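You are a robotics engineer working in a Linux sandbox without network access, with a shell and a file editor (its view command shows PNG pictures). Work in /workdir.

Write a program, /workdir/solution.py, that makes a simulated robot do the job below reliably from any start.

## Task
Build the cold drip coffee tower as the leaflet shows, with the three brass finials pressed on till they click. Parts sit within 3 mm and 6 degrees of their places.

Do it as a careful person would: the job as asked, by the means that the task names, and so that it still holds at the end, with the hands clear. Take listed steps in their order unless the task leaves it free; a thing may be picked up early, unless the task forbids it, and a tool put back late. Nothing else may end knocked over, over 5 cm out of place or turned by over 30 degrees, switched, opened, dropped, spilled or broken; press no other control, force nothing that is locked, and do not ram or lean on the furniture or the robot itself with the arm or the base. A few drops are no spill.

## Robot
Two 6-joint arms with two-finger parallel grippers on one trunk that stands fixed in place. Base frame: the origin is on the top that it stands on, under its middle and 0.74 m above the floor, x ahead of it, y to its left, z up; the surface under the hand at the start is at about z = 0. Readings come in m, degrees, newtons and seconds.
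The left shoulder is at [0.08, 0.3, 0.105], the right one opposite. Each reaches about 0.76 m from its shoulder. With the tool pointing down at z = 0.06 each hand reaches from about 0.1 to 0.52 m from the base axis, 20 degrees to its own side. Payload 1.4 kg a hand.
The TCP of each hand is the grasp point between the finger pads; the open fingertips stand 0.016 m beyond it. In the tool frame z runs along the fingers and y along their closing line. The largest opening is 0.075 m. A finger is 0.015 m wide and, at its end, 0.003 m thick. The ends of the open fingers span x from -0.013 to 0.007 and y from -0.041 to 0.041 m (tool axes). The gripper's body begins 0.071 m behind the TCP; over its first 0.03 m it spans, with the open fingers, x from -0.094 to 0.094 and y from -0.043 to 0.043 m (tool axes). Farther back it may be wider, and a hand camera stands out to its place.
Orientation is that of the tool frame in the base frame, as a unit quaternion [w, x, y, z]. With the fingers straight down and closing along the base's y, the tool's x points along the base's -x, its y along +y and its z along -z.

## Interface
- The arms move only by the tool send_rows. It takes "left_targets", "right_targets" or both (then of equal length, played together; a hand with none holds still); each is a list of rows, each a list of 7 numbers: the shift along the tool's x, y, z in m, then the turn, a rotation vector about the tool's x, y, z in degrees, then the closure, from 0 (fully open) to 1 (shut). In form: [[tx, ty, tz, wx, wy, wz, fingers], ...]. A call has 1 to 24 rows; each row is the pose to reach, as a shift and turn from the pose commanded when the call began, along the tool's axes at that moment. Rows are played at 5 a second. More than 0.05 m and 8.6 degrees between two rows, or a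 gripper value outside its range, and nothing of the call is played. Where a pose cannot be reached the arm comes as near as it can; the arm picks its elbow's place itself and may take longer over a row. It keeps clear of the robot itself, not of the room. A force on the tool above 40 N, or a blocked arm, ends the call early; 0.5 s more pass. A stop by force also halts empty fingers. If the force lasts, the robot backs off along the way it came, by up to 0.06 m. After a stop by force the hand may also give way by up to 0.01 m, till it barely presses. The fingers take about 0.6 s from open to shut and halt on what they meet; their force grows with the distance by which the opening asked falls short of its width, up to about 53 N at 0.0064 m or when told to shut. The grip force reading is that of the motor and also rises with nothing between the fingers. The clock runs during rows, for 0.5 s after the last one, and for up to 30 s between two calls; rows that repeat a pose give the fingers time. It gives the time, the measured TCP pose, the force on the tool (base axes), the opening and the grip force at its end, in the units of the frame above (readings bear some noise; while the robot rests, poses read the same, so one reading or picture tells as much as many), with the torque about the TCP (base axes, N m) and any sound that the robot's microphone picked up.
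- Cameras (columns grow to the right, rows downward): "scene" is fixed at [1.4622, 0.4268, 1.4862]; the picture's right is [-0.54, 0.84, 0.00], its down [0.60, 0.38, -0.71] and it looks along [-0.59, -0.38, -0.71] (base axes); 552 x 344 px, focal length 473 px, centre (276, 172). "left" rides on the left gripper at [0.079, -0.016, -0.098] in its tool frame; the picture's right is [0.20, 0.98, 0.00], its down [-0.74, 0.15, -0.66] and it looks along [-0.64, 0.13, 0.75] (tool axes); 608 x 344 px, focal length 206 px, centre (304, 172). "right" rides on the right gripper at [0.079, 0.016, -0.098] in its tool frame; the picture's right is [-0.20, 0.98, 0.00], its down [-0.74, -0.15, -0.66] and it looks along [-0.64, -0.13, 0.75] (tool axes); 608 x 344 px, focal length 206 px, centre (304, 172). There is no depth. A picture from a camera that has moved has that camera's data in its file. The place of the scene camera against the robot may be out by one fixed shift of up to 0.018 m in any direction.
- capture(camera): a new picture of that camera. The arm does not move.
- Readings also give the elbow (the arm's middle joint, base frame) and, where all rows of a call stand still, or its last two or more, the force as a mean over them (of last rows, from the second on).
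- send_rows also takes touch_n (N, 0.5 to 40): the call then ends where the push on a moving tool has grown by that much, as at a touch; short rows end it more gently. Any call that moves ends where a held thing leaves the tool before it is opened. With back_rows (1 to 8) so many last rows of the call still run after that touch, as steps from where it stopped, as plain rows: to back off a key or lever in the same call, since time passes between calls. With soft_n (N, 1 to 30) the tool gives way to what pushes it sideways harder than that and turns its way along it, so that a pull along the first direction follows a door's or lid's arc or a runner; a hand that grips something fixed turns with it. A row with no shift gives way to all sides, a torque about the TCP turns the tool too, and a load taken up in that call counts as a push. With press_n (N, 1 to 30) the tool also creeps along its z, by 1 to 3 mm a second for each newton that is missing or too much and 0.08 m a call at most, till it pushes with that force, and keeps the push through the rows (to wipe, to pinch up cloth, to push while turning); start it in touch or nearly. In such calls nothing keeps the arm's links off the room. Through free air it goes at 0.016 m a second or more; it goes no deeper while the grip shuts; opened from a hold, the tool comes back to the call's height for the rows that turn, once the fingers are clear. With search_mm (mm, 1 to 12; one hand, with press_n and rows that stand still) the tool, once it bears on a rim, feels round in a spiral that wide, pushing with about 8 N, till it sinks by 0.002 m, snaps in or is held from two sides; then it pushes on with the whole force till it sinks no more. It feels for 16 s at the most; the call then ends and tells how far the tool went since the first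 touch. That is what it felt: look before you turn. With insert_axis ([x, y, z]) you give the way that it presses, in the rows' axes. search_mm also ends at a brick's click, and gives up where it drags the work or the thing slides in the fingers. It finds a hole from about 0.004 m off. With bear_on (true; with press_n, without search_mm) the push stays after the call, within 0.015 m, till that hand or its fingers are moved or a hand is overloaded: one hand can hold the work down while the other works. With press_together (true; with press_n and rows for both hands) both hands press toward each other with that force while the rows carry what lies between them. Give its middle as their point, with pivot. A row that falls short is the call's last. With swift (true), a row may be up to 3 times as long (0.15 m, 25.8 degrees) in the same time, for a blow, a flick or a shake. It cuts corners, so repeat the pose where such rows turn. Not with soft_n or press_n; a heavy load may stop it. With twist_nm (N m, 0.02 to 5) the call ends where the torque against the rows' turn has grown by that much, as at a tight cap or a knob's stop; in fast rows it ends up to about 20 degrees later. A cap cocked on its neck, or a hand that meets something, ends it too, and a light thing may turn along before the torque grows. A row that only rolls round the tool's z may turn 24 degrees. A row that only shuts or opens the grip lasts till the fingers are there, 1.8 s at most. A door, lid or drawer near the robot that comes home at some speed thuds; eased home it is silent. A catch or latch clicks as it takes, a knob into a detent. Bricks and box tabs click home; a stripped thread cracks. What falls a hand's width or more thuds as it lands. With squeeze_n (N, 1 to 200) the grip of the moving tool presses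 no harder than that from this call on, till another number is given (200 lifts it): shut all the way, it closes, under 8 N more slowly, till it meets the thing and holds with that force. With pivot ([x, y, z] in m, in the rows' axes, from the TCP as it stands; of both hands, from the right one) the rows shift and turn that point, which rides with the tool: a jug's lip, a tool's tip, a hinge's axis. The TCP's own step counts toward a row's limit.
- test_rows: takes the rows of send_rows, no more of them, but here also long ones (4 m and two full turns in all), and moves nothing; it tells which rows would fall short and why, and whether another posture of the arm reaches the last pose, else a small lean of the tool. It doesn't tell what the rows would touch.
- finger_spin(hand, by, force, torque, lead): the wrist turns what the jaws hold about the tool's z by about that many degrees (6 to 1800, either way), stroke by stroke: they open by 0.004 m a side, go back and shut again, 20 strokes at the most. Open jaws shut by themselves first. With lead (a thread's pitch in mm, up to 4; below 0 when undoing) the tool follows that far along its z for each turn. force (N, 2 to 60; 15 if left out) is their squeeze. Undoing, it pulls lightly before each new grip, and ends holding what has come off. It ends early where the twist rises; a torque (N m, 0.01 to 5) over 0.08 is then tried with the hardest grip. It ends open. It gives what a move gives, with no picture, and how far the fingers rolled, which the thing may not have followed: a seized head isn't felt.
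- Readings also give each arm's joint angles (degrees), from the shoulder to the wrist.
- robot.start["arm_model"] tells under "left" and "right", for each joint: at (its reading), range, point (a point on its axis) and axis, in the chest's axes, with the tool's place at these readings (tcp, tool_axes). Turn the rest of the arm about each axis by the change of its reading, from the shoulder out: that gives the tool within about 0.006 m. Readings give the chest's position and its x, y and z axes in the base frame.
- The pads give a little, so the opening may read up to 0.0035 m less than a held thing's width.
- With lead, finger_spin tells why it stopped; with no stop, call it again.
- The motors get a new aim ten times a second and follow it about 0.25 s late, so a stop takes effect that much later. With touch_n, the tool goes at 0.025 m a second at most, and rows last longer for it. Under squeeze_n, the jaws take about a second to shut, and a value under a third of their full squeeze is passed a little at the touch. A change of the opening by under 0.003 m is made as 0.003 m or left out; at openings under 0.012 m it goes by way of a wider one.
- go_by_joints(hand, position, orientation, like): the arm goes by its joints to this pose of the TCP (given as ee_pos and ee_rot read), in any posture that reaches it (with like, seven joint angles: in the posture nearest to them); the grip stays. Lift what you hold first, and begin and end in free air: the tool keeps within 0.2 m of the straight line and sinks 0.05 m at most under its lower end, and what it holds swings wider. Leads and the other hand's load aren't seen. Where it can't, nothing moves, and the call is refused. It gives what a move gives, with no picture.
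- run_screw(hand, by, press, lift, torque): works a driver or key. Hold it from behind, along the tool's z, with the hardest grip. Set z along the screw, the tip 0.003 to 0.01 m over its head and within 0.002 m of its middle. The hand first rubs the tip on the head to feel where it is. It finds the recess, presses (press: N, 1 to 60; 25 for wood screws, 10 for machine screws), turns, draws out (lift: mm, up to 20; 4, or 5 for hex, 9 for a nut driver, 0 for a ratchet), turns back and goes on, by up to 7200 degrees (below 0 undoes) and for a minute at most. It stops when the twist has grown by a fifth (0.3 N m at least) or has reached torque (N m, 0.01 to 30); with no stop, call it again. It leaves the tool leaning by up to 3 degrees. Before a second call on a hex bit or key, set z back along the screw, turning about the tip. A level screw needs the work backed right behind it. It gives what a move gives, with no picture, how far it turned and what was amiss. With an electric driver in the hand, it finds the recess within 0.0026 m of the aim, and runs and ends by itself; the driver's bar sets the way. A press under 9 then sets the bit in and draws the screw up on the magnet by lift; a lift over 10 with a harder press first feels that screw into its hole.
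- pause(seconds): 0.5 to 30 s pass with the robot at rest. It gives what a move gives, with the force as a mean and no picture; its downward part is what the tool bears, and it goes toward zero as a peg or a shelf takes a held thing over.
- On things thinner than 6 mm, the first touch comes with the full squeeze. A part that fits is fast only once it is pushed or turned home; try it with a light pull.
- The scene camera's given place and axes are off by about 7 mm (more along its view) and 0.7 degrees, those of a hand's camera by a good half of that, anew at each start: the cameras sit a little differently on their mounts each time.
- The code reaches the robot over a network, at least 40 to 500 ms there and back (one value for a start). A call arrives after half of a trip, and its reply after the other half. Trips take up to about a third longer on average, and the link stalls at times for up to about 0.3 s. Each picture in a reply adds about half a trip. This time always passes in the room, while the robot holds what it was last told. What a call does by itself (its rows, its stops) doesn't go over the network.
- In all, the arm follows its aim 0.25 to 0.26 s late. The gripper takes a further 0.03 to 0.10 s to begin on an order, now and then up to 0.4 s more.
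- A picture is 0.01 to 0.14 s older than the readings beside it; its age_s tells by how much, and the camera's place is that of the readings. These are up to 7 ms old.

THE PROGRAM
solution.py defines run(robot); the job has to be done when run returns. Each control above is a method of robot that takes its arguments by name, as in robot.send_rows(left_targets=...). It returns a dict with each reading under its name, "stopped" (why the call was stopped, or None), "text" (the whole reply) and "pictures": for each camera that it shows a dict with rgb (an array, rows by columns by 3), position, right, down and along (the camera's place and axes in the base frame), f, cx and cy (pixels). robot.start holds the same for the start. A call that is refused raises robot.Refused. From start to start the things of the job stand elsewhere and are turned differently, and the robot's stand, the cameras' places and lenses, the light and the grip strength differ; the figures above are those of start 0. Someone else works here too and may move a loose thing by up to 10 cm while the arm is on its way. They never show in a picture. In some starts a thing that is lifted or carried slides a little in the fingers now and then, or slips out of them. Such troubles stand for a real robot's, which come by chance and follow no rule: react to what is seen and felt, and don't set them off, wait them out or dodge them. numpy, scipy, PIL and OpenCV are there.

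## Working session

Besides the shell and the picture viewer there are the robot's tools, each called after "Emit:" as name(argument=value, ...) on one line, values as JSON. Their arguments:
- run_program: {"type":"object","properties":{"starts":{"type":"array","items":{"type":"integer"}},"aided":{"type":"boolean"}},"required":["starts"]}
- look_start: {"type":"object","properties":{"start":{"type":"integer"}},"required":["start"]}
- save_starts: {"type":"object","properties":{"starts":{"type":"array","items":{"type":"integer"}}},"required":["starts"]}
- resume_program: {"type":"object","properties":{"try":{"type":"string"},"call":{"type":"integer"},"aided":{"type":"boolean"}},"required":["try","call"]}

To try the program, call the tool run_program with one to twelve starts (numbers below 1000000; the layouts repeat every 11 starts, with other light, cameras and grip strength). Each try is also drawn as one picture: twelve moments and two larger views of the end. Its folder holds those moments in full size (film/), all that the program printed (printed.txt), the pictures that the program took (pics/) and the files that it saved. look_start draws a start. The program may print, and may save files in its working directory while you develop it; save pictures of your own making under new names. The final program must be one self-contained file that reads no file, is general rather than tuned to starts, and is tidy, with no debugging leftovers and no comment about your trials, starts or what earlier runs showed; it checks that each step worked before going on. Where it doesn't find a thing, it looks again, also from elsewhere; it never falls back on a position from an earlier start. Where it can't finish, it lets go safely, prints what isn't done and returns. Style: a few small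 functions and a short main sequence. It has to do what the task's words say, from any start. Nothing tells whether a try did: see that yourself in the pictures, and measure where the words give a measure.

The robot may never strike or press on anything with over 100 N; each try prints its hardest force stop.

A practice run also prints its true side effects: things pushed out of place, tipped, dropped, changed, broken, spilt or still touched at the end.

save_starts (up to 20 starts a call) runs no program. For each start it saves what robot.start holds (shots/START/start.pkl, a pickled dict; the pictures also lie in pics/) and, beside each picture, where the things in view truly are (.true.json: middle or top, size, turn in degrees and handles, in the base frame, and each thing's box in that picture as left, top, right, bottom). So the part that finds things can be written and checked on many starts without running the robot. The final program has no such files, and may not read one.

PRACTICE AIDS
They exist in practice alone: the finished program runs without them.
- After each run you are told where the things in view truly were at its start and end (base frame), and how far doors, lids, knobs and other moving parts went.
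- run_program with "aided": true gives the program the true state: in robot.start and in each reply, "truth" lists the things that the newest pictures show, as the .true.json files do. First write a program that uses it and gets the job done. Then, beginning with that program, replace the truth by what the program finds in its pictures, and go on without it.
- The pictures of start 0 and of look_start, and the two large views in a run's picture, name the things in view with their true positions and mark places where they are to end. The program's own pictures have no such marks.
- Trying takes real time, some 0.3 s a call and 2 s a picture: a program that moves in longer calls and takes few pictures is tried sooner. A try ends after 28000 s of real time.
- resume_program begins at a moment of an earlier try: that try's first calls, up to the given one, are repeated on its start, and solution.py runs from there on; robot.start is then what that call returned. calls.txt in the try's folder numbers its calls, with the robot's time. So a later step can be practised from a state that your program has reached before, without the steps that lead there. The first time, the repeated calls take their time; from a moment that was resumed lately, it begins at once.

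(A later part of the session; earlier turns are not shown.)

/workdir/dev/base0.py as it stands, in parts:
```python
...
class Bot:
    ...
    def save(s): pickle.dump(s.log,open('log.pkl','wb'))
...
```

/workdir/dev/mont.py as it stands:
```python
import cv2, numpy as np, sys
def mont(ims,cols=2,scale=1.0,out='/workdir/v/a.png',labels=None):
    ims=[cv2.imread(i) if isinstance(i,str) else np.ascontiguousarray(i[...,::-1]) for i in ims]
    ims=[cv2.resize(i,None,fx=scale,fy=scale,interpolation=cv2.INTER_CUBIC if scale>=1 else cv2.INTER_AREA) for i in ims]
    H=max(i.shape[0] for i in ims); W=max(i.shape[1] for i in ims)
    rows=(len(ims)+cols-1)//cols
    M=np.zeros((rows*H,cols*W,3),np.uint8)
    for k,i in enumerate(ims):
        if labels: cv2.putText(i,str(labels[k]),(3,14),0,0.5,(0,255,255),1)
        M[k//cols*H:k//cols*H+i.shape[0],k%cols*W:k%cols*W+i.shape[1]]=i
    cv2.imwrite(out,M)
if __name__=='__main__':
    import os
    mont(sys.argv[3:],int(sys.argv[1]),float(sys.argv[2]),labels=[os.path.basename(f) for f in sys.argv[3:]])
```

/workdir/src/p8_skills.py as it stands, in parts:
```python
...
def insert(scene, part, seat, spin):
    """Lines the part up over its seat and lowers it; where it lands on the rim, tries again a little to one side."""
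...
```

Emit:
run_program(starts=[233,234,235,236,237,238,239,240,241,242,243,244])

```text
start 233: the program ran to its end; ended at 1403 s after 849 calls; force stops 0; side effects: none; picture: runs/077_start233/film.png
truly, at the start (base frame, m): tower base middle [0.298, -0.283, 0.012], turned 87.0 degrees; drip dish middle [0.414, -0.106, 0.008], turned 89.0 degrees; small carafe middle [0.306, -0.13, 0.044], turned 101.0 degrees; white funnel middle [0.128, -0.193, 0.012], turned 62.0 degrees; pale post middle [0.226, -0.615, 0.091], turned 105.0 degrees; dark post middle [0.239, -0.663, 0.091], turned 105.0 degrees; pale post middle [0.177, -0.628, 0.091], turned 105.0 degrees; dark post middle [0.19, -0.676, 0.091], turned 105.0 degrees; pale post middle [0.129, -0.641, 0.091], turned 105.0 degrees; dark post middle [0.142, -0.689, 0.091], turned 105.0 degrees; tower shelf middle [0.386, -0.496, 0.006], turned 87.0 degrees; tower shelf middle [0.208, -0.475, 0.006], turned 90.0 degrees; coffee cylinder middle [0.445, -0.005, 0.048], turned 103.0 degrees; steel filter middle [0.318, -0.013, 0.031], turned 68.0 degrees; water globe middle [0.405, 0.136, 0.049], turned 75.0 degrees; globe lid middle [0.191, 0.121, 0.009], turned 116.0 degrees
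truly, at the end (base frame, m): tower base middle [0.293, -0.276, 0.012], turned 77.0 degrees; drip dish middle [0.308, -0.28, 0.027], turned 62.0 degrees; small carafe middle [0.31, -0.28, 0.066], turned 72.0 degrees; white funnel middle [0.309, -0.28, 0.114], turned 93.0 degrees; pale post middle [0.33, -0.345, 0.093], turned 95.0 degrees; dark post middle [0.33, -0.345, 0.23], turned -101.0 degrees; dark post middle [0.356, -0.23, 0.23], turned -101.0 degrees; pale post middle [0.356, -0.23, 0.093], turned -87.0 degrees; dark post middle [0.244, -0.266, 0.23], turned -117.0 degrees; tower shelf middle [0.293, -0.277, 0.282], turned 77.0 degrees; tower shelf middle [0.293, -0.277, 0.155], turned 77.0 degrees; coffee cylinder middle [0.31, -0.282, 0.189], turned 75.0 degrees; steel filter middle [0.311, -0.282, 0.196], turned 25.0 degrees; red spreader middle [0.309, -0.281, 0.239], turned 35.0 degrees; water globe middle [0.31, -0.28, 0.321], turned 30.0 degrees; globe lid middle [0.309, -0.28, 0.372], turned 44.0 degrees
funnel: the funnel is not where it was
The tower is built.

start 234: the program ran to its end; ended at 1525 s after 982 calls; force stops 0; side effects: none; picture: runs/077_start234/film.png
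truly, at the start (base frame, m): tower base middle [0.24, -0.267, 0.012], turned 101.0 degrees; drip dish middle [0.398, -0.137, 0.008], turned 84.0 degrees; white funnel middle [0.183, -0.113, 0.012], turned 79.0 degrees; pale post middle [0.359, -0.615, 0.091], turned 86.0 degrees; dark post middle [0.356, -0.664, 0.091], turned 86.0 degrees; pale post middle [0.31, -0.611, 0.091], turned 86.0 degrees; dark post middle [0.306, -0.661, 0.091], turned 86.0 degrees; pale post middle [0.26, -0.607, 0.091], turned 86.0 degrees; dark post middle [0.256, -0.657, 0.091], turned 86.0 degrees; tower shelf middle [0.411, -0.471, 0.006], turned 96.0 degrees; tower shelf middle [0.217, -0.481, 0.006], turned 90.0 degrees; coffee cylinder middle [0.391, 0.05, 0.048], turned 94.0 degrees; steel filter middle [0.298, 0.016, 0.031], turned 107.0 degrees; water globe middle [0.4, 0.15, 0.049], turned 82.0 degrees; globe lid middle [0.144, 0.107, 0.009], turned 63.0 degrees; drip needle middle [0.208, -0.655, 0.065], turned 86.0 degrees
truly, at the end (base frame, m): tower base middle [0.283, -0.274, 0.012], turned 125.0 degrees; drip dish middle [0.296, -0.265, 0.027], turned 76.0 degrees; small carafe middle [0.296, -0.264, 0.066], turned 58.0 degrees; pale post middle [0.358, -0.293, 0.093], turned 126.0 degrees; dark post middle [0.241, -0.303, 0.23], turned 141.0 degrees; pale post middle [0.241, -0.304, 0.093], turned 175.0 degrees; dark post middle [0.357, -0.293, 0.23], turned 110.0 degrees; tower shelf middle [0.282, -0.274, 0.282], turned 125.0 degrees; tower shelf middle [0.311, -0.271, 0.155], turned -115.0 degrees; coffee cylinder middle [0.296, -0.263, 0.189], turned 57.0 degrees; steel filter middle [0.297, -0.263, 0.196], turned 66.0 degrees; red spreader middle [0.296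, -0.263, 0.239], turned -44.0 degrees; water globe middle [0.295, -0.265, 0.321], turned 40.0 degrees; globe lid middle [0.294, -0.265, 0.372], turned -58.0 degrees; drip needle middle [0.294, -0.265, 0.338], turned 162.0 degrees; brass finial middle [0.357, -0.293, 0.302], turned -125.0 degrees
lower shelf: the shelf does not go in
The tower is built.

start 235: the program ran to its end; ended at 1603 s after 783 calls; force stops 0; side effects: none; picture: runs/077_start235/film.png
truly, at the start (base frame, m): tower base middle [0.253, -0.288, 0.012], turned 87.0 degrees; drip dish middle [0.451, -0.189, 0.008], turned 92.0 degrees; small carafe middle [0.277, -0.106, 0.044], turned 70.0 degrees; white funnel middle [0.159, -0.109, 0.012], turned 74.0 degrees; pale post middle [0.243, -0.641, 0.091], turned 96.0 degrees; dark post middle [0.248, -0.691, 0.091], turned 96.0 degrees; pale post middle [0.193, -0.646, 0.091], turned 96.0 degrees; dark post middle [0.198, -0.696, 0.091], turned 96.0 degrees; pale post middle [0.144, -0.651, 0.091], turned 96.0 degrees; dark post middle [0.148, -0.701, 0.091], turned 96.0 degrees; tower shelf middle [0.397, -0.514, 0.006], turned 84.0 degrees; tower shelf middle [0.19, -0.507, 0.006], turned 91.0 degrees; coffee cylinder middle [0.443, -0.058, 0.048], turned 75.0 degrees; water globe middle [0.408, 0.143, 0.049], turned 69.0 degrees; globe lid middle [0.255, 0.147, 0.009], turned 73.0 degrees; drip needle middle [0.101, -0.707, 0.065], turned 96.0 degrees
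truly, at the end (base frame, m): tower base middle [0.288, -0.275, 0.012], turned 63.0 degrees; drip dish middle [0.304, -0.283, 0.027], turned 67.0 degrees; small carafe middle [0.302, -0.283, 0.066], turned 32.0 degrees; pale post middle [0.307, -0.35, 0.093], turned 93.0 degrees; dark post middle [0.307, -0.35, 0.23], turned -116.0 degrees; pale post middle [0.36, -0.245, 0.093], turned 108.0 degrees; dark post middle [0.36, -0.245, 0.23], turned -115.0 degrees; dark post middle [0.242, -0.252, 0.23], turned -117.0 degrees; tower shelf middle [0.288, -0.276, 0.282], turned 63.0 degrees; tower shelf middle [0.304, -0.299, 0.155], turned -177.0 degrees; coffee cylinder middle [0.302, -0.283, 0.189], turned 49.0 degrees; steel filter middle [0.303, -0.283, 0.196], turned 10.0 degrees; red spreader middle [0.302, -0.283, 0.239], turned -2.0 degrees; water globe middle [0.303, -0.284, 0.321], turned 11.0 degrees; globe lid middle [0.303, -0.283, 0.372], turned 1.0 degrees; drip needle middle [0.303, -0.284, 0.338], turned 176.0 degrees
The tower is built.

start 236: the program ran to its end; ended at 1386 s after 803 calls; force stops 0; side effects: none; picture: runs/077_start236/film.png
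truly, at the start (base frame, m): tower base middle [0.231, -0.28, 0.012], turned 100.0 degrees; drip dish middle [0.335, -0.112, 0.008], turned 84.0 degrees; small carafe middle [0.196, -0.09, 0.044], turned 98.0 degrees; pale post middle [0.164, -0.597, 0.091], turned 92.0 degrees; dark post middle [0.166, -0.647, 0.091], turned 92.0 degrees; pale post middle [0.114, -0.599, 0.091], turned 92.0 degrees; dark post middle [0.116, -0.649, 0.091], turned 92.0 degrees; pale post middle [0.064, -0.6, 0.091], turned 92.0 degrees; dark post middle [0.066, -0.65, 0.091], turned 92.0 degrees; tower shelf middle [0.299, -0.496, 0.006], turned 87.0 degrees; tower shelf middle [0.108, -0.475, 0.006], turned 90.0 degrees; coffee cylinder middle [0.314, -0.013, 0.048], turned 93.0 degrees; steel filter middle [0.21, 0.017, 0.031], turned 78.0 degrees; red spreader middle [0.1, -0.004, 0.01], turned 118.0 degrees; water globe middle [0.325, 0.098, 0.049], turned 62.0 degrees; globe lid middle [0.105, 0.079, 0.009], turned 90.0 degrees
truly, at the end (base frame, m): tower base middle [0.273, -0.288, 0.012], turned 124.0 degrees; drip dish middle [0.287, -0.28, 0.027], turned 43.0 degrees; small carafe middle [0.286, -0.279, 0.066], turned 40.0 degrees; white funnel middle [0.287, -0.279, 0.114], turned -117.0 degrees; pale post middle [0.347, -0.309, 0.093], turned 124.0 degrees; dark post middle [0.347, -0.309, 0.23], turned -131.0 degrees; pale post middle [0.23, -0.316, 0.093], turned -147.0 degrees; dark post middle [0.282, -0.211, 0.23], turned -131.0 degrees; dark post middle [0.23, -0.316, 0.23], turned -132.0 degrees; tower shelf middle [0.272, -0.288, 0.282], turned 123.0 degrees; tower shelf middle [0.272, -0.288, 0.155], turned 123.0 degrees; coffee cylinder middle [0.286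, -0.279, 0.189], turned 52.0 degrees; steel filter middle [0.286, -0.278, 0.196], turned 22.0 degrees; red spreader middle [0.287, -0.279, 0.239], turned -47.0 degrees; water globe middle [0.287, -0.28, 0.321], turned 8.0 degrees; globe lid middle [0.286, -0.279, 0.372], turned -73.0 degrees
The tower is built.

start 237: the program ran to its end; ended at 1470 s after 799 calls; force stops 0; side effects: none; picture: runs/077_start237/film.png
truly, at the start (base frame, m): tower base middle [0.305, -0.274, 0.012], turned 92.0 degrees; drip dish middle [0.394, -0.122, 0.008], turned 94.0 degrees; small carafe middle [0.291, -0.117, 0.044], turned 73.0 degrees; white funnel middle [0.199, -0.107, 0.012], turned 81.0 degrees; pale post middle [0.268, -0.6, 0.091], turned 92.0 degrees; dark post middle [0.27, -0.65, 0.091], turned 92.0 degrees; pale post middle [0.218, -0.602, 0.091], turned 92.0 degrees; dark post middle [0.22, -0.652, 0.091], turned 92.0 degrees; pale post middle [0.168, -0.604, 0.091], turned 92.0 degrees; dark post middle [0.17, -0.654, 0.091], turned 92.0 degrees; tower shelf middle [0.396, -0.493, 0.006], turned 93.0 degrees; tower shelf middle [0.184, -0.465, 0.006], turned 90.0 degrees; coffee cylinder middle [0.416, -0.024, 0.048], turned 101.0 degrees; steel filter middle [0.333, 0.008, 0.031], turned 97.0 degrees; red spreader middle [0.155, 0.013, 0.01], turned 110.0 degrees; water globe middle [0.395, 0.108, 0.049], turned 114.0 degrees
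truly, at the end (base frame, m): tower base middle [0.305, -0.274, 0.012], turned 92.0 degrees; drip dish middle [0.322, -0.272, 0.027], turned 66.0 degrees; small carafe middle [0.321, -0.274, 0.066], turned 33.0 degrees; pale post middle [0.358, -0.331, 0.093], turned 138.0 degrees; dark post middle [0.254, -0.276, 0.23], turned 155.0 degrees; pale post middle [0.254, -0.276, 0.093], turned 153.0 degrees; dark post middle [0.353, -0.213, 0.23], turned 153.0 degrees; pale post middle [0.353, -0.213, 0.093], turned 137.0 degrees; dark post middle [0.358, -0.331, 0.23], turned 124.0 degrees; tower shelf middle [0.305, -0.274, 0.282], turned 92.0 degrees; tower shelf middle [0.331, -0.288, 0.155], turned -148.0 degrees; coffee cylinder middle [0.323, -0.273, 0.189], turned 59.0 degrees; steel filter middle [0.324, -0.273, 0.196], turned 54.0 degrees; red spreader middle [0.322, -0.273, 0.239], turned -54.0 degrees; water globe middle [0.321, -0.274, 0.321], turned 58.0 degrees; globe lid middle [0.321, -0.275, 0.372], turned 32.0 degrees
globe: the globe is not where it was
The tower is built.

start 238: the program ran to its end; ended at 1329 s after 805 calls; force stops 0; side effects: none; picture: runs/077_start238/film.png
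truly, at the start (base frame, m): tower base middle [0.26, -0.216, 0.012], turned 96.0 degrees; drip dish middle [0.404, -0.051, 0.008], turned 74.0 degrees; small carafe middle [0.438, -0.177, 0.044], turned 86.0 degrees; white funnel middle [0.19, -0.057, 0.012], turned 87.0 degrees; pale post middle [0.305, -0.578, 0.091], turned 120.0 degrees; dark post middle [0.33, -0.621, 0.091], turned 120.0 degrees; pale post middle [0.262, -0.603, 0.091], turned 120.0 degrees; dark post middle [0.287, -0.646, 0.091], turned 120.0 degrees; pale post middle [0.219, -0.628, 0.091], turned 120.0 degrees; dark post middle [0.244, -0.671, 0.091], turned 120.0 degrees; tower shelf middle [0.447, -0.346, 0.006], turned 83.0 degrees; tower shelf middle [0.226, -0.43, 0.006], turned 97.0 degrees; coffee cylinder middle [0.488, 0.07, 0.048], turned 94.0 degrees; steel filter middle [0.371, 0.051, 0.031], turned 117.0 degrees; water globe middle [0.47, 0.159, 0.049], turned 88.0 degrees; drip needle middle [0.203, -0.696, 0.065], turned 120.0 degrees
truly, at the end (base frame, m): tower base middle [0.257, -0.211, 0.012], turned 72.0 degrees; drip dish middle [0.274, -0.215, 0.027], turned 25.0 degrees; small carafe middle [0.273, -0.216, 0.066], turned 100.0 degrees; pale post middle [0.288, -0.283, 0.093], turned 119.0 degrees; dark post middle [0.288, -0.282, 0.23], turned -108.0 degrees; pale post middle [0.209, -0.196, 0.093], turned 164.0 degrees; dark post middle [0.323, -0.17, 0.23], turned -106.0 degrees; pale post middle [0.323, -0.17, 0.093], turned 118.0 degrees; dark post middle [0.209, -0.196, 0.23], turned -78.0 degrees; tower shelf middle [0.257, -0.211, 0.282], turned 73.0 degrees; tower shelf middle [0.277, -0.233, 0.155], turned -168.0 degrees; coffee cylinder middle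 [0.273, -0.217, 0.189], turned 79.0 degrees; steel filter middle [0.274, -0.217, 0.196], turned 98.0 degrees; red spreader middle [0.273, -0.217, 0.239], turned 26.0 degrees; water globe middle [0.274, -0.216, 0.321], turned 118.0 degrees; globe lid middle [0.272, -0.216, 0.372], turned 28.0 degrees
The tower is built.

start 239: the program ran to its end; ended at 1348 s after 796 calls; force stops 0; side effects: none; picture: runs/077_start239/film.png
truly, at the start (base frame, m): tower base middle [0.245, -0.266, 0.012], turned 95.0 degrees; drip dish middle [0.429, -0.214, 0.008], turned 107.0 degrees; small carafe middle [0.274, -0.114, 0.044], turned 106.0 degrees; white funnel middle [0.111, -0.158, 0.012], turned 81.0 degrees; pale post middle [0.354, -0.635, 0.091], turned 78.0 degrees; dark post middle [0.344, -0.684, 0.091], turned 78.0 degrees; pale post middle [0.305, -0.625, 0.091], turned 78.0 degrees; dark post middle [0.295, -0.673, 0.091], turned 78.0 degrees; pale post middle [0.257, -0.614, 0.091], turned 78.0 degrees; dark post middle [0.246, -0.663, 0.091], turned 78.0 degrees; tower shelf middle [0.42, -0.451, 0.006], turned 91.0 degrees; tower shelf middle [0.182, -0.468, 0.006], turned 99.0 degrees; coffee cylinder middle [0.435, -0.042, 0.048], turned 94.0 degrees; steel filter middle [0.319, 0.009, 0.031], turned 86.0 degrees; red spreader middle [0.102, -0.073, 0.01], turned 100.0 degrees; water globe middle [0.373, 0.141, 0.049], turned 112.0 degrees
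truly, at the end (base frame, m): tower base middle [0.288, -0.28, 0.012], turned 119.0 degrees; drip dish middle [0.304, -0.271, 0.027], turned 90.0 degrees; small carafe middle [0.302, -0.272, 0.066], turned 63.0 degrees; pale post middle [0.361, -0.307, 0.093], turned 119.0 degrees; dark post middle [0.361, -0.306, 0.23], turned -105.0 degrees; pale post middle [0.243, -0.305, 0.093], turned 179.0 degrees; dark post middle [0.244, -0.304, 0.23], turned 134.0 degrees; dark post middle [0.305, -0.204, 0.23], turned 90.0 degrees; tower shelf middle [0.288, -0.28, 0.282], turned 119.0 degrees; tower shelf middle [0.288, -0.28, 0.155], turned 119.0 degrees; coffee cylinder middle [0.303, -0.272, 0.189], turned 77.0 degrees; steel filter middle [0.304, -0.273, 0.196], turned 54.0 degrees; red spreader middle [0.304, -0.272, 0.239], turned -23.0 degrees; water globe middle [0.303, -0.272, 0.321], turned 70.0 degrees; globe lid middle [0.302, -0.272, 0.372], turned 5.0 degrees; drip needle middle [0.302, -0.272, 0.338], turned 143.0 degrees
The tower is built.

start 240: the program ran to its end; ended at 1510 s after 897 calls; force stops 0; side effects: none; picture: runs/077_start240/film.png
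truly, at the start (base frame, m): tower base middle [0.232, -0.283, 0.012], turned 93.0 degrees; drip dish middle [0.286, -0.115, 0.008], turned 79.0 degrees; small carafe middle [0.176, -0.121, 0.044], turned 112.0 degrees; white funnel middle [-0.048, -0.234, 0.012], turned 69.0 degrees; pale post middle [0.249, -0.635, 0.091], turned 100.0 degrees; dark post middle [0.257, -0.684, 0.091], turned 100.0 degrees; pale post middle [0.2, -0.643, 0.091], turned 100.0 degrees; dark post middle [0.208, -0.693, 0.091], turned 100.0 degrees; pale post middle [0.15, -0.652, 0.091], turned 100.0 degrees; dark post middle [0.159, -0.701, 0.091], turned 100.0 degrees; tower shelf middle [0.284, -0.476, 0.006], turned 93.0 degrees; tower shelf middle [0.074, -0.477, 0.006], turned 86.0 degrees; coffee cylinder middle [0.313, 0.005, 0.048], turned 85.0 degrees; steel filter middle [0.198, 0.001, 0.031], turned 101.0 degrees; red spreader middle [0.106, -0.008, 0.01], turned 100.0 degrees; water globe middle [0.316, 0.106, 0.049], turned 82.0 degrees
truly, at the end (base frame, m): tower base middle [0.268, -0.265, 0.012], turned 70.0 degrees; drip dish middle [0.284, -0.27, 0.027], turned 46.0 degrees; small carafe middle [0.284, -0.27, 0.066], turned 179.0 degrees; pale post middle [0.295, -0.338, 0.093], turned 100.0 degrees; dark post middle [0.295, -0.338, 0.23], turned -94.0 degrees; pale post middle [0.336, -0.228, 0.093], turned 115.0 degrees; dark post middle [0.336, -0.228, 0.23], turned -108.0 degrees; pale post middle [0.22, -0.247, 0.093], turned 175.0 degrees; dark post middle [0.22, -0.247, 0.23], turned -108.0 degrees; tower shelf middle [0.268, -0.265, 0.282], turned 70.0 degrees; tower shelf middle [0.286, -0.288, 0.155], turned -171.0 degrees; coffee cylinder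 middle [0.283, -0.272, 0.189], turned 50.0 degrees; steel filter middle [0.283, -0.271, 0.196], turned 51.0 degrees; red spreader middle [0.283, -0.272, 0.239], turned -57.0 degrees; water globe middle [0.285, -0.272, 0.321], turned 33.0 degrees; globe lid middle [0.284, -0.271, 0.372], turned 162.0 degrees
drip dish: the drip dish is not where it was
carafe: the part has slipped out of the fingers
lid: the lid needs another hold
The tower is built.

start 241: the program ran to its end; ended at 1342 s after 800 calls; force stops 0; side effects: none; picture: runs/077_start241/film.png
truly, at the start (base frame, m): tower base middle [0.307, -0.285, 0.012], turned 95.0 degrees; drip dish middle [0.412, -0.109, 0.008], turned 98.0 degrees; small carafe middle [0.292, -0.085, 0.044], turned 90.0 degrees; pale post middle [0.28, -0.614, 0.091], turned 104.0 degrees; dark post middle [0.291, -0.663, 0.091], turned 104.0 degrees; pale post middle [0.231, -0.626, 0.091], turned 104.0 degrees; dark post middle [0.243, -0.674, 0.091], turned 104.0 degrees; pale post middle [0.182, -0.638, 0.091], turned 104.0 degrees; dark post middle [0.194, -0.686, 0.091], turned 104.0 degrees; tower shelf middle [0.404, -0.485, 0.006], turned 91.0 degrees; tower shelf middle [0.13, -0.473, 0.006], turned 89.0 degrees; coffee cylinder middle [0.388, -0.008, 0.048], turned 86.0 degrees; steel filter middle [0.295, 0.02, 0.031], turned 100.0 degrees; red spreader middle [0.173, 0.016, 0.01], turned 86.0 degrees; water globe middle [0.351, 0.139, 0.049], turned 90.0 degrees; globe lid middle [0.214, 0.128, 0.009], turned 87.0 degrees
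truly, at the end (base frame, m): tower base middle [0.307, -0.285, 0.012], turned 95.0 degrees; drip dish middle [0.325, -0.285, 0.027], turned 57.0 degrees; small carafe middle [0.324, -0.283, 0.066], turned 51.0 degrees; pale post middle [0.363, -0.34, 0.093], turned 95.0 degrees; dark post middle [0.363, -0.34, 0.23], turned -82.0 degrees; pale post middle [0.353, -0.223, 0.093], turned 141.0 degrees; dark post middle [0.353, -0.222, 0.23], turned -145.0 degrees; pale post middle [0.257, -0.29, 0.093], turned -174.0 degrees; dark post middle [0.257, -0.29, 0.23], turned -128.0 degrees; tower shelf middle [0.308, -0.286, 0.282], turned 95.0 degrees; tower shelf middle [0.334, -0.298, 0.155], turned -145.0 degrees; coffee cylinder middle [0.324, -0.283, 0.189], turned 45.0 degrees; steel filter middle [0.325, -0.283, 0.196], turned 48.0 degrees; red spreader middle [0.324, -0.284, 0.239], turned 3.0 degrees; water globe middle [0.325, -0.285, 0.321], turned 35.0 degrees; globe lid middle [0.324, -0.286, 0.372], turned 15.0 degrees
The tower is built.

start 242: the program ran to its end; ended at 1268 s after 777 calls; force stops 0; side effects: none; picture: runs/077_start242/film.png
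truly, at the start (base frame, m): tower base middle [0.26, -0.222, 0.012], turned 88.0 degrees; drip dish middle [0.482, -0.194, 0.008], turned 124.0 degrees; small carafe middle [0.336, -0.058, 0.044], turned 60.0 degrees; white funnel middle [0.221, -0.066, 0.012], turned 111.0 degrees; pale post middle [0.345, -0.621, 0.091], turned 77.0 degrees; dark post middle [0.334, -0.67, 0.091], turned 77.0 degrees; pale post middle [0.297, -0.61, 0.091], turned 77.0 degrees; dark post middle [0.285, -0.659, 0.091], turned 77.0 degrees; pale post middle [0.248, -0.599, 0.091], turned 77.0 degrees; dark post middle [0.237, -0.647, 0.091], turned 77.0 degrees; tower shelf middle [0.448, -0.403, 0.006], turned 79.0 degrees; tower shelf middle [0.228, -0.442, 0.006], turned 87.0 degrees; coffee cylinder middle [0.463, -0.049, 0.048], turned 75.0 degrees; steel filter middle [0.334, 0.062, 0.031], turned 105.0 degrees; red spreader middle [0.189, 0.04, 0.01], turned 107.0 degrees; water globe middle [0.433, 0.149, 0.049], turned 73.0 degrees
truly, at the end (base frame, m): tower base middle [0.262, -0.217, 0.012], turned 68.0 degrees; drip dish middle [0.277, -0.223, 0.027], turned 114.0 degrees; small carafe middle [0.277, -0.224, 0.066], turned 40.0 degrees; pale post middle [0.287, -0.291, 0.093], turned 99.0 degrees; dark post middle [0.214, -0.198, 0.23], turned 159.0 degrees; pale post middle [0.331, -0.182, 0.093], turned 114.0 degrees; dark post middle [0.331, -0.182, 0.23], turned 129.0 degrees; pale post middle [0.215, -0.198, 0.093], turned 144.0 degrees; dark post middle [0.287, -0.291, 0.23], turned 99.0 degrees; tower shelf middle [0.262, -0.217, 0.282], turned 68.0 degrees; tower shelf middle [0.262, -0.217, 0.155], turned 68.0 degrees; coffee cylinder middle [0.277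, -0.223, 0.189], turned 72.0 degrees; steel filter middle [0.278, -0.222, 0.196], turned 69.0 degrees; water globe middle [0.277, -0.224, 0.321], turned 99.0 degrees; globe lid middle [0.276, -0.224, 0.372], turned 67.0 degrees; drip needle middle [0.277, -0.223, 0.338], turned 177.0 degrees
The tower is built.

start 243: the program ran to its end; ended at 1763 s after 1047 calls; force stops 0; side effects: none; picture: runs/077_start243/film.png
truly, at the start (base frame, m): tower base middle [0.219, -0.272, 0.012], turned 81.0 degrees; drip dish middle [0.428, -0.171, 0.008], turned 99.0 degrees; white funnel middle [0.204, -0.096, 0.012], turned 115.0 degrees; pale post middle [0.241, -0.617, 0.091], turned 99.0 degrees; dark post middle [0.249, -0.667, 0.091], turned 99.0 degrees; pale post middle [0.191, -0.625, 0.091], turned 99.0 degrees; dark post middle [0.199, -0.675, 0.091], turned 99.0 degrees; pale post middle [0.142, -0.633, 0.091], turned 99.0 degrees; dark post middle [0.15, -0.683, 0.091], turned 99.0 degrees; tower shelf middle [0.403, -0.516, 0.006], turned 101.0 degrees; tower shelf middle [0.165, -0.475, 0.006], turned 93.0 degrees; coffee cylinder middle [0.436, 0.003, 0.048], turned 103.0 degrees; steel filter middle [0.335, 0.007, 0.031], turned 76.0 degrees; water globe middle [0.397, 0.11, 0.049], turned 104.0 degrees; globe lid middle [0.193, 0.134, 0.009], turned 58.0 degrees; drip needle middle [0.103, -0.691, 0.065], turned 99.0 degrees
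truly, at the end (base frame, m): tower base middle [0.261, -0.262, 0.012], turned 58.0 degrees; drip dish middle [0.273, -0.27, 0.027], turned 83.0 degrees; small carafe middle [0.276, -0.27, 0.066], turned 42.0 degrees; white funnel middle [0.275, -0.27, 0.114], turned 67.0 degrees; pale post middle [0.272, -0.338, 0.093], turned 103.0 degrees; dark post middle [0.272, -0.338, 0.23], turned -124.0 degrees; pale post middle [0.335, -0.238, 0.093], turned 104.0 degrees; dark post middle [0.335, -0.238, 0.23], turned -121.0 degrees; tower shelf middle [0.274, -0.287, 0.282], turned 178.0 degrees; tower shelf middle [0.26, -0.261, 0.155], turned 58.0 degrees; coffee cylinder middle [0.274, -0.271, 0.189], turned 73.0 degrees; steel filter middle [0.273, -0.27, 0.196], turned 45.0 degrees; red spreader middle [0.274, -0.271, 0.239], turned 28.0 degrees; water globe middle [0.274, -0.27, 0.321], turned 87.0 degrees; globe lid middle [0.274, -0.271, 0.372], turned -3.0 degrees; drip needle middle [0.274, -0.271, 0.338], turned 177.0 degrees
needle: stopped in row 9 (right hand): the arm was blocked; the commanded pose is now the measured one
The tower is built.

start 244: the program ran to its end; ended at 1633 s after 797 calls; force stops 0; side effects: none; picture: runs/077_start244/film.png
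truly, at the start (base frame, m): tower base middle [0.298, -0.283, 0.012], turned 87.0 degrees; drip dish middle [0.414, -0.106, 0.008], turned 89.0 degrees; small carafe middle [0.306, -0.13, 0.044], turned 101.0 degrees; white funnel middle [0.128, -0.193, 0.012], turned 62.0 degrees; pale post middle [0.226, -0.615, 0.091], turned 105.0 degrees; dark post middle [0.239, -0.663, 0.091], turned 105.0 degrees; pale post middle [0.177, -0.628, 0.091], turned 105.0 degrees; dark post middle [0.19, -0.676, 0.091], turned 105.0 degrees; pale post middle [0.129, -0.641, 0.091], turned 105.0 degrees; dark post middle [0.142, -0.689, 0.091], turned 105.0 degrees; tower shelf middle [0.386, -0.496, 0.006], turned 87.0 degrees; tower shelf middle [0.208, -0.475, 0.006], turned 90.0 degrees; coffee cylinder middle [0.445, -0.005, 0.048], turned 103.0 degrees; red spreader middle [0.201, 0.007, 0.01], turned 98.0 degrees; water globe middle [0.405, 0.136, 0.049], turned 75.0 degrees; drip needle middle [0.096, -0.703, 0.065], turned 105.0 degrees
truly, at the end (base frame, m): tower base middle [0.298, -0.283, 0.012], turned 87.0 degrees; drip dish middle [0.314, -0.284, 0.027], turned 53.0 degrees; small carafe middle [0.315, -0.284, 0.066], turned 83.0 degrees; pale post middle [0.352, -0.228, 0.093], turned 132.0 degrees; dark post middle [0.346, -0.345, 0.23], turned -94.0 degrees; pale post middle [0.247, -0.281, 0.093], turned 178.0 degrees; dark post middle [0.352, -0.228, 0.23], turned -93.0 degrees; pale post middle [0.345, -0.345, 0.093], turned -121.0 degrees; dark post middle [0.247, -0.281, 0.23], turned -123.0 degrees; tower shelf middle [0.299, -0.284, 0.282], turned 87.0 degrees; tower shelf middle [0.298, -0.284, 0.155], turned 86.0 degrees; coffee cylinder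 middle [0.315, -0.284, 0.189], turned 73.0 degrees; steel filter middle [0.316, -0.285, 0.196], turned 21.0 degrees; red spreader middle [0.315, -0.285, 0.239], turned 32.0 degrees; water globe middle [0.316, -0.285, 0.321], turned 9.0 degrees; globe lid middle [0.316, -0.285, 0.372], turned 53.0 degrees
globe: the globe is not where it was
The tower is built.
```

```bash
cd /workdir; cmp solution.py /tmp/final17.py && echo "solution.py is the final build"; ls runs/077_start233; cat dev/ends.py; OMP_NUM_THREADS=1 python3 dev/ends.py 077 2>&1 | tail -3; head -c 600 runs/077_start233/calls.txt; grep -il "snap\|click" runs/077_start233/*.txt
```

```text
solution.py is the final build
calls.txt
film
film.png
pics
printed.txt
solution.py
"""python3 dev/ends.py RUNPREFIX: last left-camera picture of each run"""
import sys,glob,os
sys.path.insert(0,'/workdir/dev')
from mont import mont
runs=sorted(glob.glob('/workdir/runs/'+sys.argv[1]+'_start*'),key=lambda r:int(r.split('start')[-1]))
fs=[sorted(glob.glob(r+'/pics/*_left.png'),key=lambda f:int(os.path.basename(f).split('_')[0]))[-1] for r in runs]
mont(fs,3,0.9,labels=[r.split('_')[-1] for r in runs])
1 6.0 s send_rows
2 6.1 s capture
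3 9.1 s send_rows
4 9.2 s capture
5 11.8 s send_rows
6 11.9 s capture
7 17.6 s send_rows
8 22.6 s send_rows
9 22.7 s capture
10 25.1 s send_rows
11 25.2 s capture
12 31.0 s send_rows
13 31.1 s capture
14 34.8 s send_rows
15 35.0 s capture
16 40.2 s send_rows
17 43.8 s send_rows
18 44.0 s capture
19 47.1 s send_rows
20 47.2 s capture
21 51.4 s send_rows
22 51.5 s capture
23 55.8 s send_rows
24 84.5 s send_rows
25 87.6 s send_rows
26 91.7 s send_rows
27 91.8 s capture
28 93.2 s send_rows
29 93.3 s capture
30 94.3 s send_rows
31 95.6 s send_rows
32 96.6 s send_ro
```

View /workdir/v/a.png

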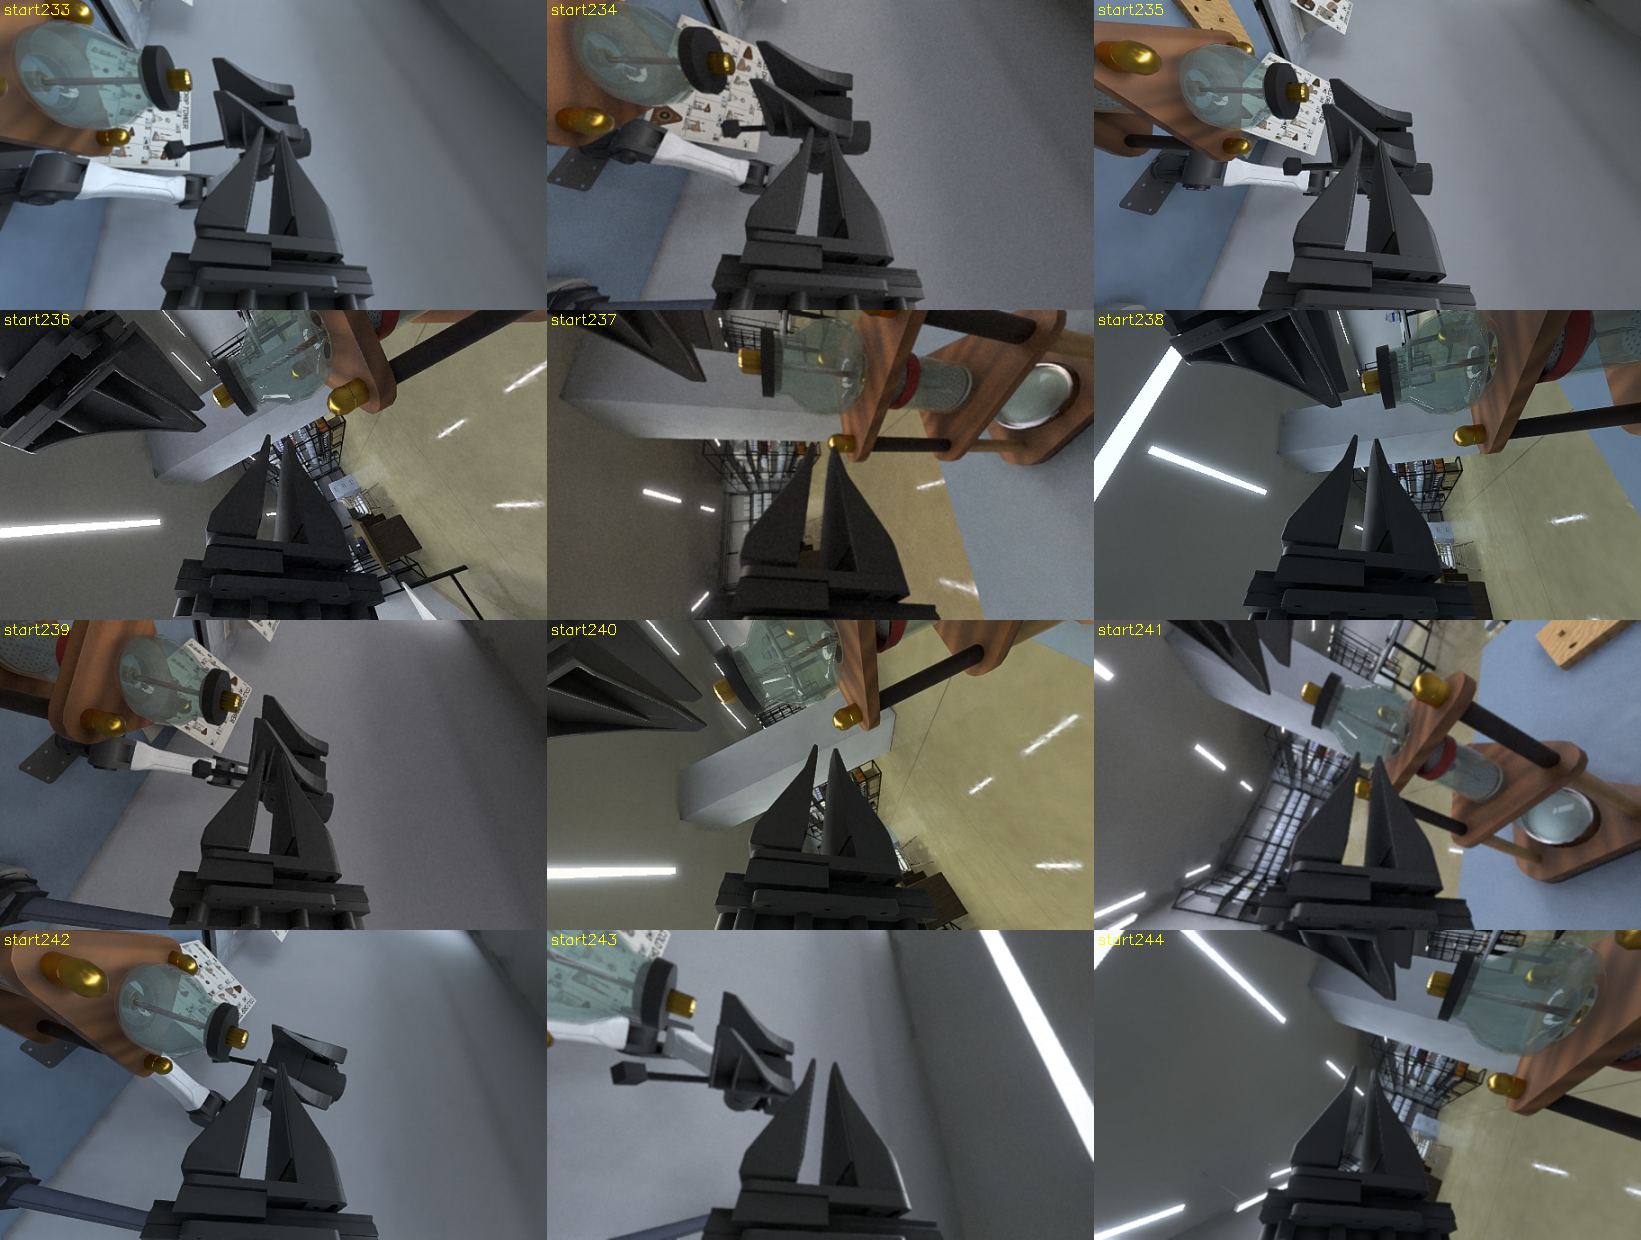

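```bash
cd /workdir; cat > /tmp/m77.py <<'E'
import numpy as np
# start: base at start (x,y,yaw), base at end, axis parts, posts, shelves (x,y,yaw)
D={
233:((298,-283,87),(293,-276,77),dict(dish=(308,-280),carafe=(310,-280),funnel=(309,-280),cyl=(310,-282),filter=(311,-282),spreader=(309,-281),globe=(310,-280),lid=(309,-280)),[(330,-345),(356,-230),(244,-266)],[(293,-277,77),(293,-277,77)]),
234:((240,-267,101),(283,-274,125),dict(dish=(296,-265),carafe=(296,-264),cyl=(296,-263),filter=(297,-263),spreader=(296,-263),globe=(295,-265),lid=(294,-265),needle=(294,-265)),[(358,-293),(241,-303),(241,-304),(357,-293)],[(282,-274,125),(311,-271,-115)]),
235:((253,-288,87),(288,-275,63),dict(dish=(304,-283),carafe=(302,-283),cyl=(302,-283),filter=(303,-283),spreader=(302,-283),globe=(303,-284),lid=(303,-283),needle=(303,-284)),[(307,-350),(360,-245),(242,-252)],[(288,-276,63),(304,-299,-177)]),
236:((231,-280,100),(273,-288,124),dict(dish=(287,-280),carafe=(286,-279),funnel=(287,-279),cyl=(286,-279),filter=(286,-278),spreader=(287,-279),globe=(287,-280),lid=(286,-279)),[(347,-309),(230,-316),(282,-211)],[(272,-288,123),(272,-288,123)]),
237:((305,-274,92),(305,-274,92),dict(dish=(322,-272),carafe=(321,-274),cyl=(323,-273),filter=(324,-273),spreader=(322,-273),globe=(321,-274),lid=(321,-275)),[(358,-331),(254,-276),(353,-213)],[(305,-274,92),(331,-288,-148)]),
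238:((260,-216,96),(257,-211,72),dict(dish=(274,-215),carafe=(273,-216),cyl=(273,-217),filter=(274,-217),spreader=(273,-217),globe=(274,-216),lid=(272,-216)),[(288,-283),(288,-282),(209,-196),(323,-170)],[(257,-211,73),(277,-233,-168)]),
239:((245,-266,95),(288,-280,119),dict(dish=(304,-271),carafe=(302,-272),cyl=(303,-272),filter=(304,-273),spreader=(304,-272),globe=(303,-272),lid=(302,-272),needle=(302,-272)),[(361,-307),(361,-306),(243,-305),(244,-304),(305,-204)],[(288,-280,119),(288,-280,119)]),
240:((232,-283,93),(268,-265,70),dict(dish=(284,-270),carafe=(284,-270),cyl=(283,-272),filter=(283,-271),spreader=(283,-272),globe=(285,-272),lid=(284,-271)),[(295,-338),(336,-228),(220,-247)],[(268,-265,70),(286,-288,-171)]),
241:((307,-285,95),(307,-285,95),dict(dish=(325,-285),carafe=(324,-283),cyl=(324,-283),filter=(325,-283),spreader=(324,-284),globe=(325,-285),lid=(324,-286)),[(363,-340),(353,-223),(353,-222),(257,-290)],[(308,-286,95),(334,-298,-145)]),
242:((260,-222,88),(262,-217,68),dict(dish=(277,-223),carafe=(277,-224),cyl=(277,-223),filter=(278,-222),globe=(277,-224),lid=(276,-224),needle=(277,-223)),[(287,-291),(214,-198),(331,-182)],[(262,-217,68),(262,-217,68)]),
243:((219,-272,81),(261,-262,58),dict(dish=(273,-270),carafe=(276,-270),funnel=(275,-270),cyl=(274,-271),filter=(273,-270),spreader=(274,-271),globe=(274,-270),lid=(274,-271),needle=(274,-271)),[(272,-338),(335,-238)],[(274,-287,178),(260,-261,58)]),
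244:((298,-283,87),(298,-283,87),dict(dish=(314,-284),carafe=(315,-284),cyl=(315,-284),filter=(316,-285),spreader=(315,-285),globe=(316,-285),lid=(316,-285)),[(352,-228),(346,-345),(345,-345),(247,-281)],[(299,-284,87),(298,-284,86)])}
u=lambda a:np.array([np.cos(np.radians(a)),np.sin(np.radians(a))])
ax=lambda b:np.array(b[:2])+16.75*u(b[2]-90)
for s,(b0,b,parts,posts,sh) in D.items():
    a=ax(b); off={k:np.linalg.norm(np.array(v)-a) for k,v in parts.items()}; k=max(off,key=off.get)
    H=[a+67*u(b[2]+90+t) for t in (0,120,240)]
    print(s,'worst',k,round(off[k],1),'posts',round(max(min(np.linalg.norm(np.array(p)-h) for h in H) for p in posts),1),'shelves',round(max(np.linalg.norm(ax(x)-a) for x in sh),1),max(abs((x[2]-b[2]+60)%120-60) for x in sh),'deg | base moved',round(np.hypot(b[0]-b0[0],b[1]-b0[1])),'mm',abs(b[2]-b0[2]),'deg')
E
python3 /tmp/m77.py; ls runs/077_start233/film; python3 - <<'E'
import sys,glob
sys.path.insert(0,'/workdir/dev')
from PIL import Image
print(Image.open('/workdir/runs/077_start233/film.png').size)
for f in sorted(glob.glob('/workdir/runs/077_start233/film/*')): print(f,Image.open(f).size)
E
```

```text
233 worst filter 2.8 posts 1.6 shelves 1.0 0 deg | base moved 9 mm 10 deg
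234 worst lid 2.8 posts 1.4 shelves 1.0 0 deg | base moved 44 mm 24 deg
235 worst globe 1.4 posts 1.4 shelves 1.0 0 deg | base moved 37 mm 24 deg
236 worst dish 1.4 posts 1.3 shelves 0.9 1 deg | base moved 43 mm 24 deg
237 worst filter 2.3 posts 1.3 shelves 0.5 0 deg | base moved 0 mm 0 deg
238 worst dish 1.6 posts 1.7 shelves 0.7 1 deg | base moved 6 mm 24 deg
239 worst filter 1.8 posts 1.5 shelves 0.0 0 deg | base moved 45 mm 24 deg
240 worst globe 1.8 posts 1.3 shelves 0.8 1 deg | base moved 40 mm 23 deg
241 worst lid 2.5 posts 1.8 shelves 1.4 0 deg | base moved 0 mm 0 deg
242 worst lid 1.7 posts 1.4 shelves 0.0 0 deg | base moved 5 mm 20 deg
243 worst dish 2.4 posts 1.6 shelves 1.4 0 deg | base moved 43 mm 23 deg
244 worst filter 1.7 posts 1.7 shelves 1.4 1 deg | base moved 0 mm 0 deg
00_0s.png
01_40s.png
02_103s.png
03_153s.png
04_216s.png
05_332s.png
06_475s.png
07_661s.png
08_919s.png
09_1079s.png
10_1261s.png
11_1403s.png
(1280, 1000)
/workdir/runs/077_start233/film/00_0s.png (640, 400)
/workdir/runs/077_start233/film/01_40s.png (640, 400)
/workdir/runs/077_start233/film/02_103s.png (640, 400)
/workdir/runs/077_start233/film/03_153s.png (640, 400)
/workdir/runs/077_start233/film/04_216s.png (640, 400)
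/workdir/runs/077_start233/film/05_332s.png (640, 400)
/workdir/runs/077_start233/film/06_475s.png (640, 400)
/workdir/runs/077_start233/film/07_661s.png (640, 400)
/workdir/runs/077_start233/film/08_919s.png (640, 400)
/workdir/runs/077_start233/film/09_1079s.png (640, 400)
/workdir/runs/077_start233/film/10_1261s.png (640, 400)
/workdir/runs/077_start233/film/11_1403s.png (640, 400)
```

View /workdir/runs/077_start240/film.png

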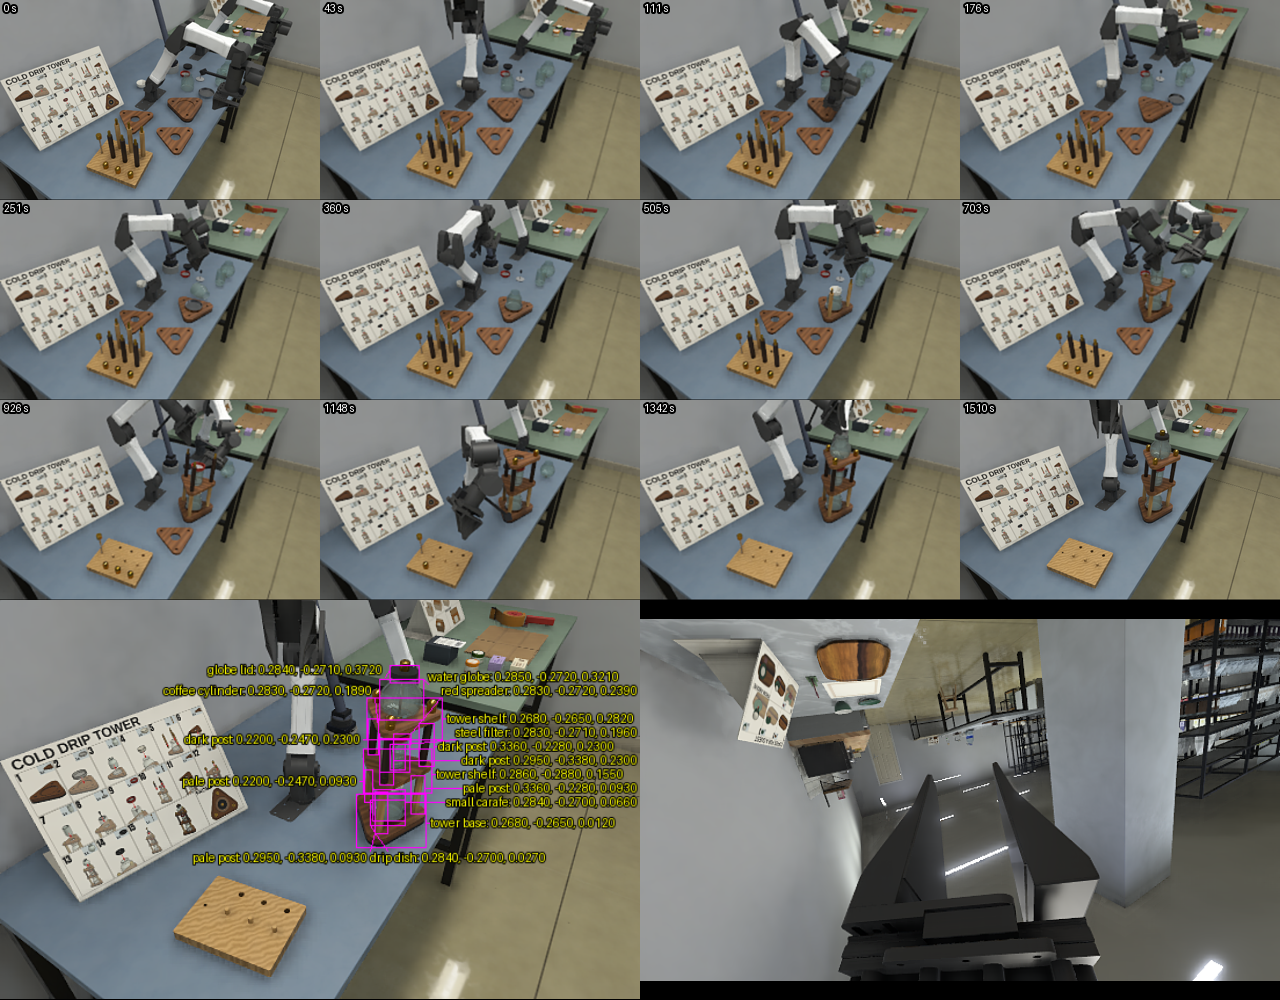

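```bash
cd /workdir; python3 - <<'E'
import glob
from PIL import Image, ImageDraw
runs=sorted(glob.glob('runs/077_start*'))
W,H=420,400
out=Image.new('RGB',(4*W,3*H)); fun=Image.new('RGB',(4*W,3*H))
for i,r in enumerate(runs):
    fs=sorted(glob.glob(r+'/film/*'))
    im=Image.open(fs[-1]).convert('RGB').crop((140,0,560,400)); ImageDraw.Draw(im).text((3,3),r[-3:],fill='yellow'); out.paste(im,(i%4*W,i//4*H))
    im=Image.open(fs[6]).convert('RGB').crop((300,90,510,290)).resize((W,H),Image.LANCZOS); ImageDraw.Draw(im).text((3,3),r[-3:],fill='yellow'); fun.paste(im,(i%4*W,i//4*H))
out.save('v/ends77.png'); fun.save('v/funnels77.png')
E
cat runs/074_start*/printed.txt | sort | uniq -c
```

```text
     12 The tower is built.
      2 carafe: the carafe is not where it was
      1 coffee cylinder: the coffee cylinder is not where it was
      4 drip dish: the drip dish is not where it was
      2 drip dish: the part has slipped out of the fingers
      1 finial 3: the part has slipped out of the fingers
      1 funnel: the funnel is not where it was
      1 lid: the lid needs another hold
      1 needle: stopped in row 2 (right hand): the arm was blocked; the commanded pose is now the measured one
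      1 needle: stopped in row 6 (right hand): the arm was blocked; the commanded pose is now the measured one
```

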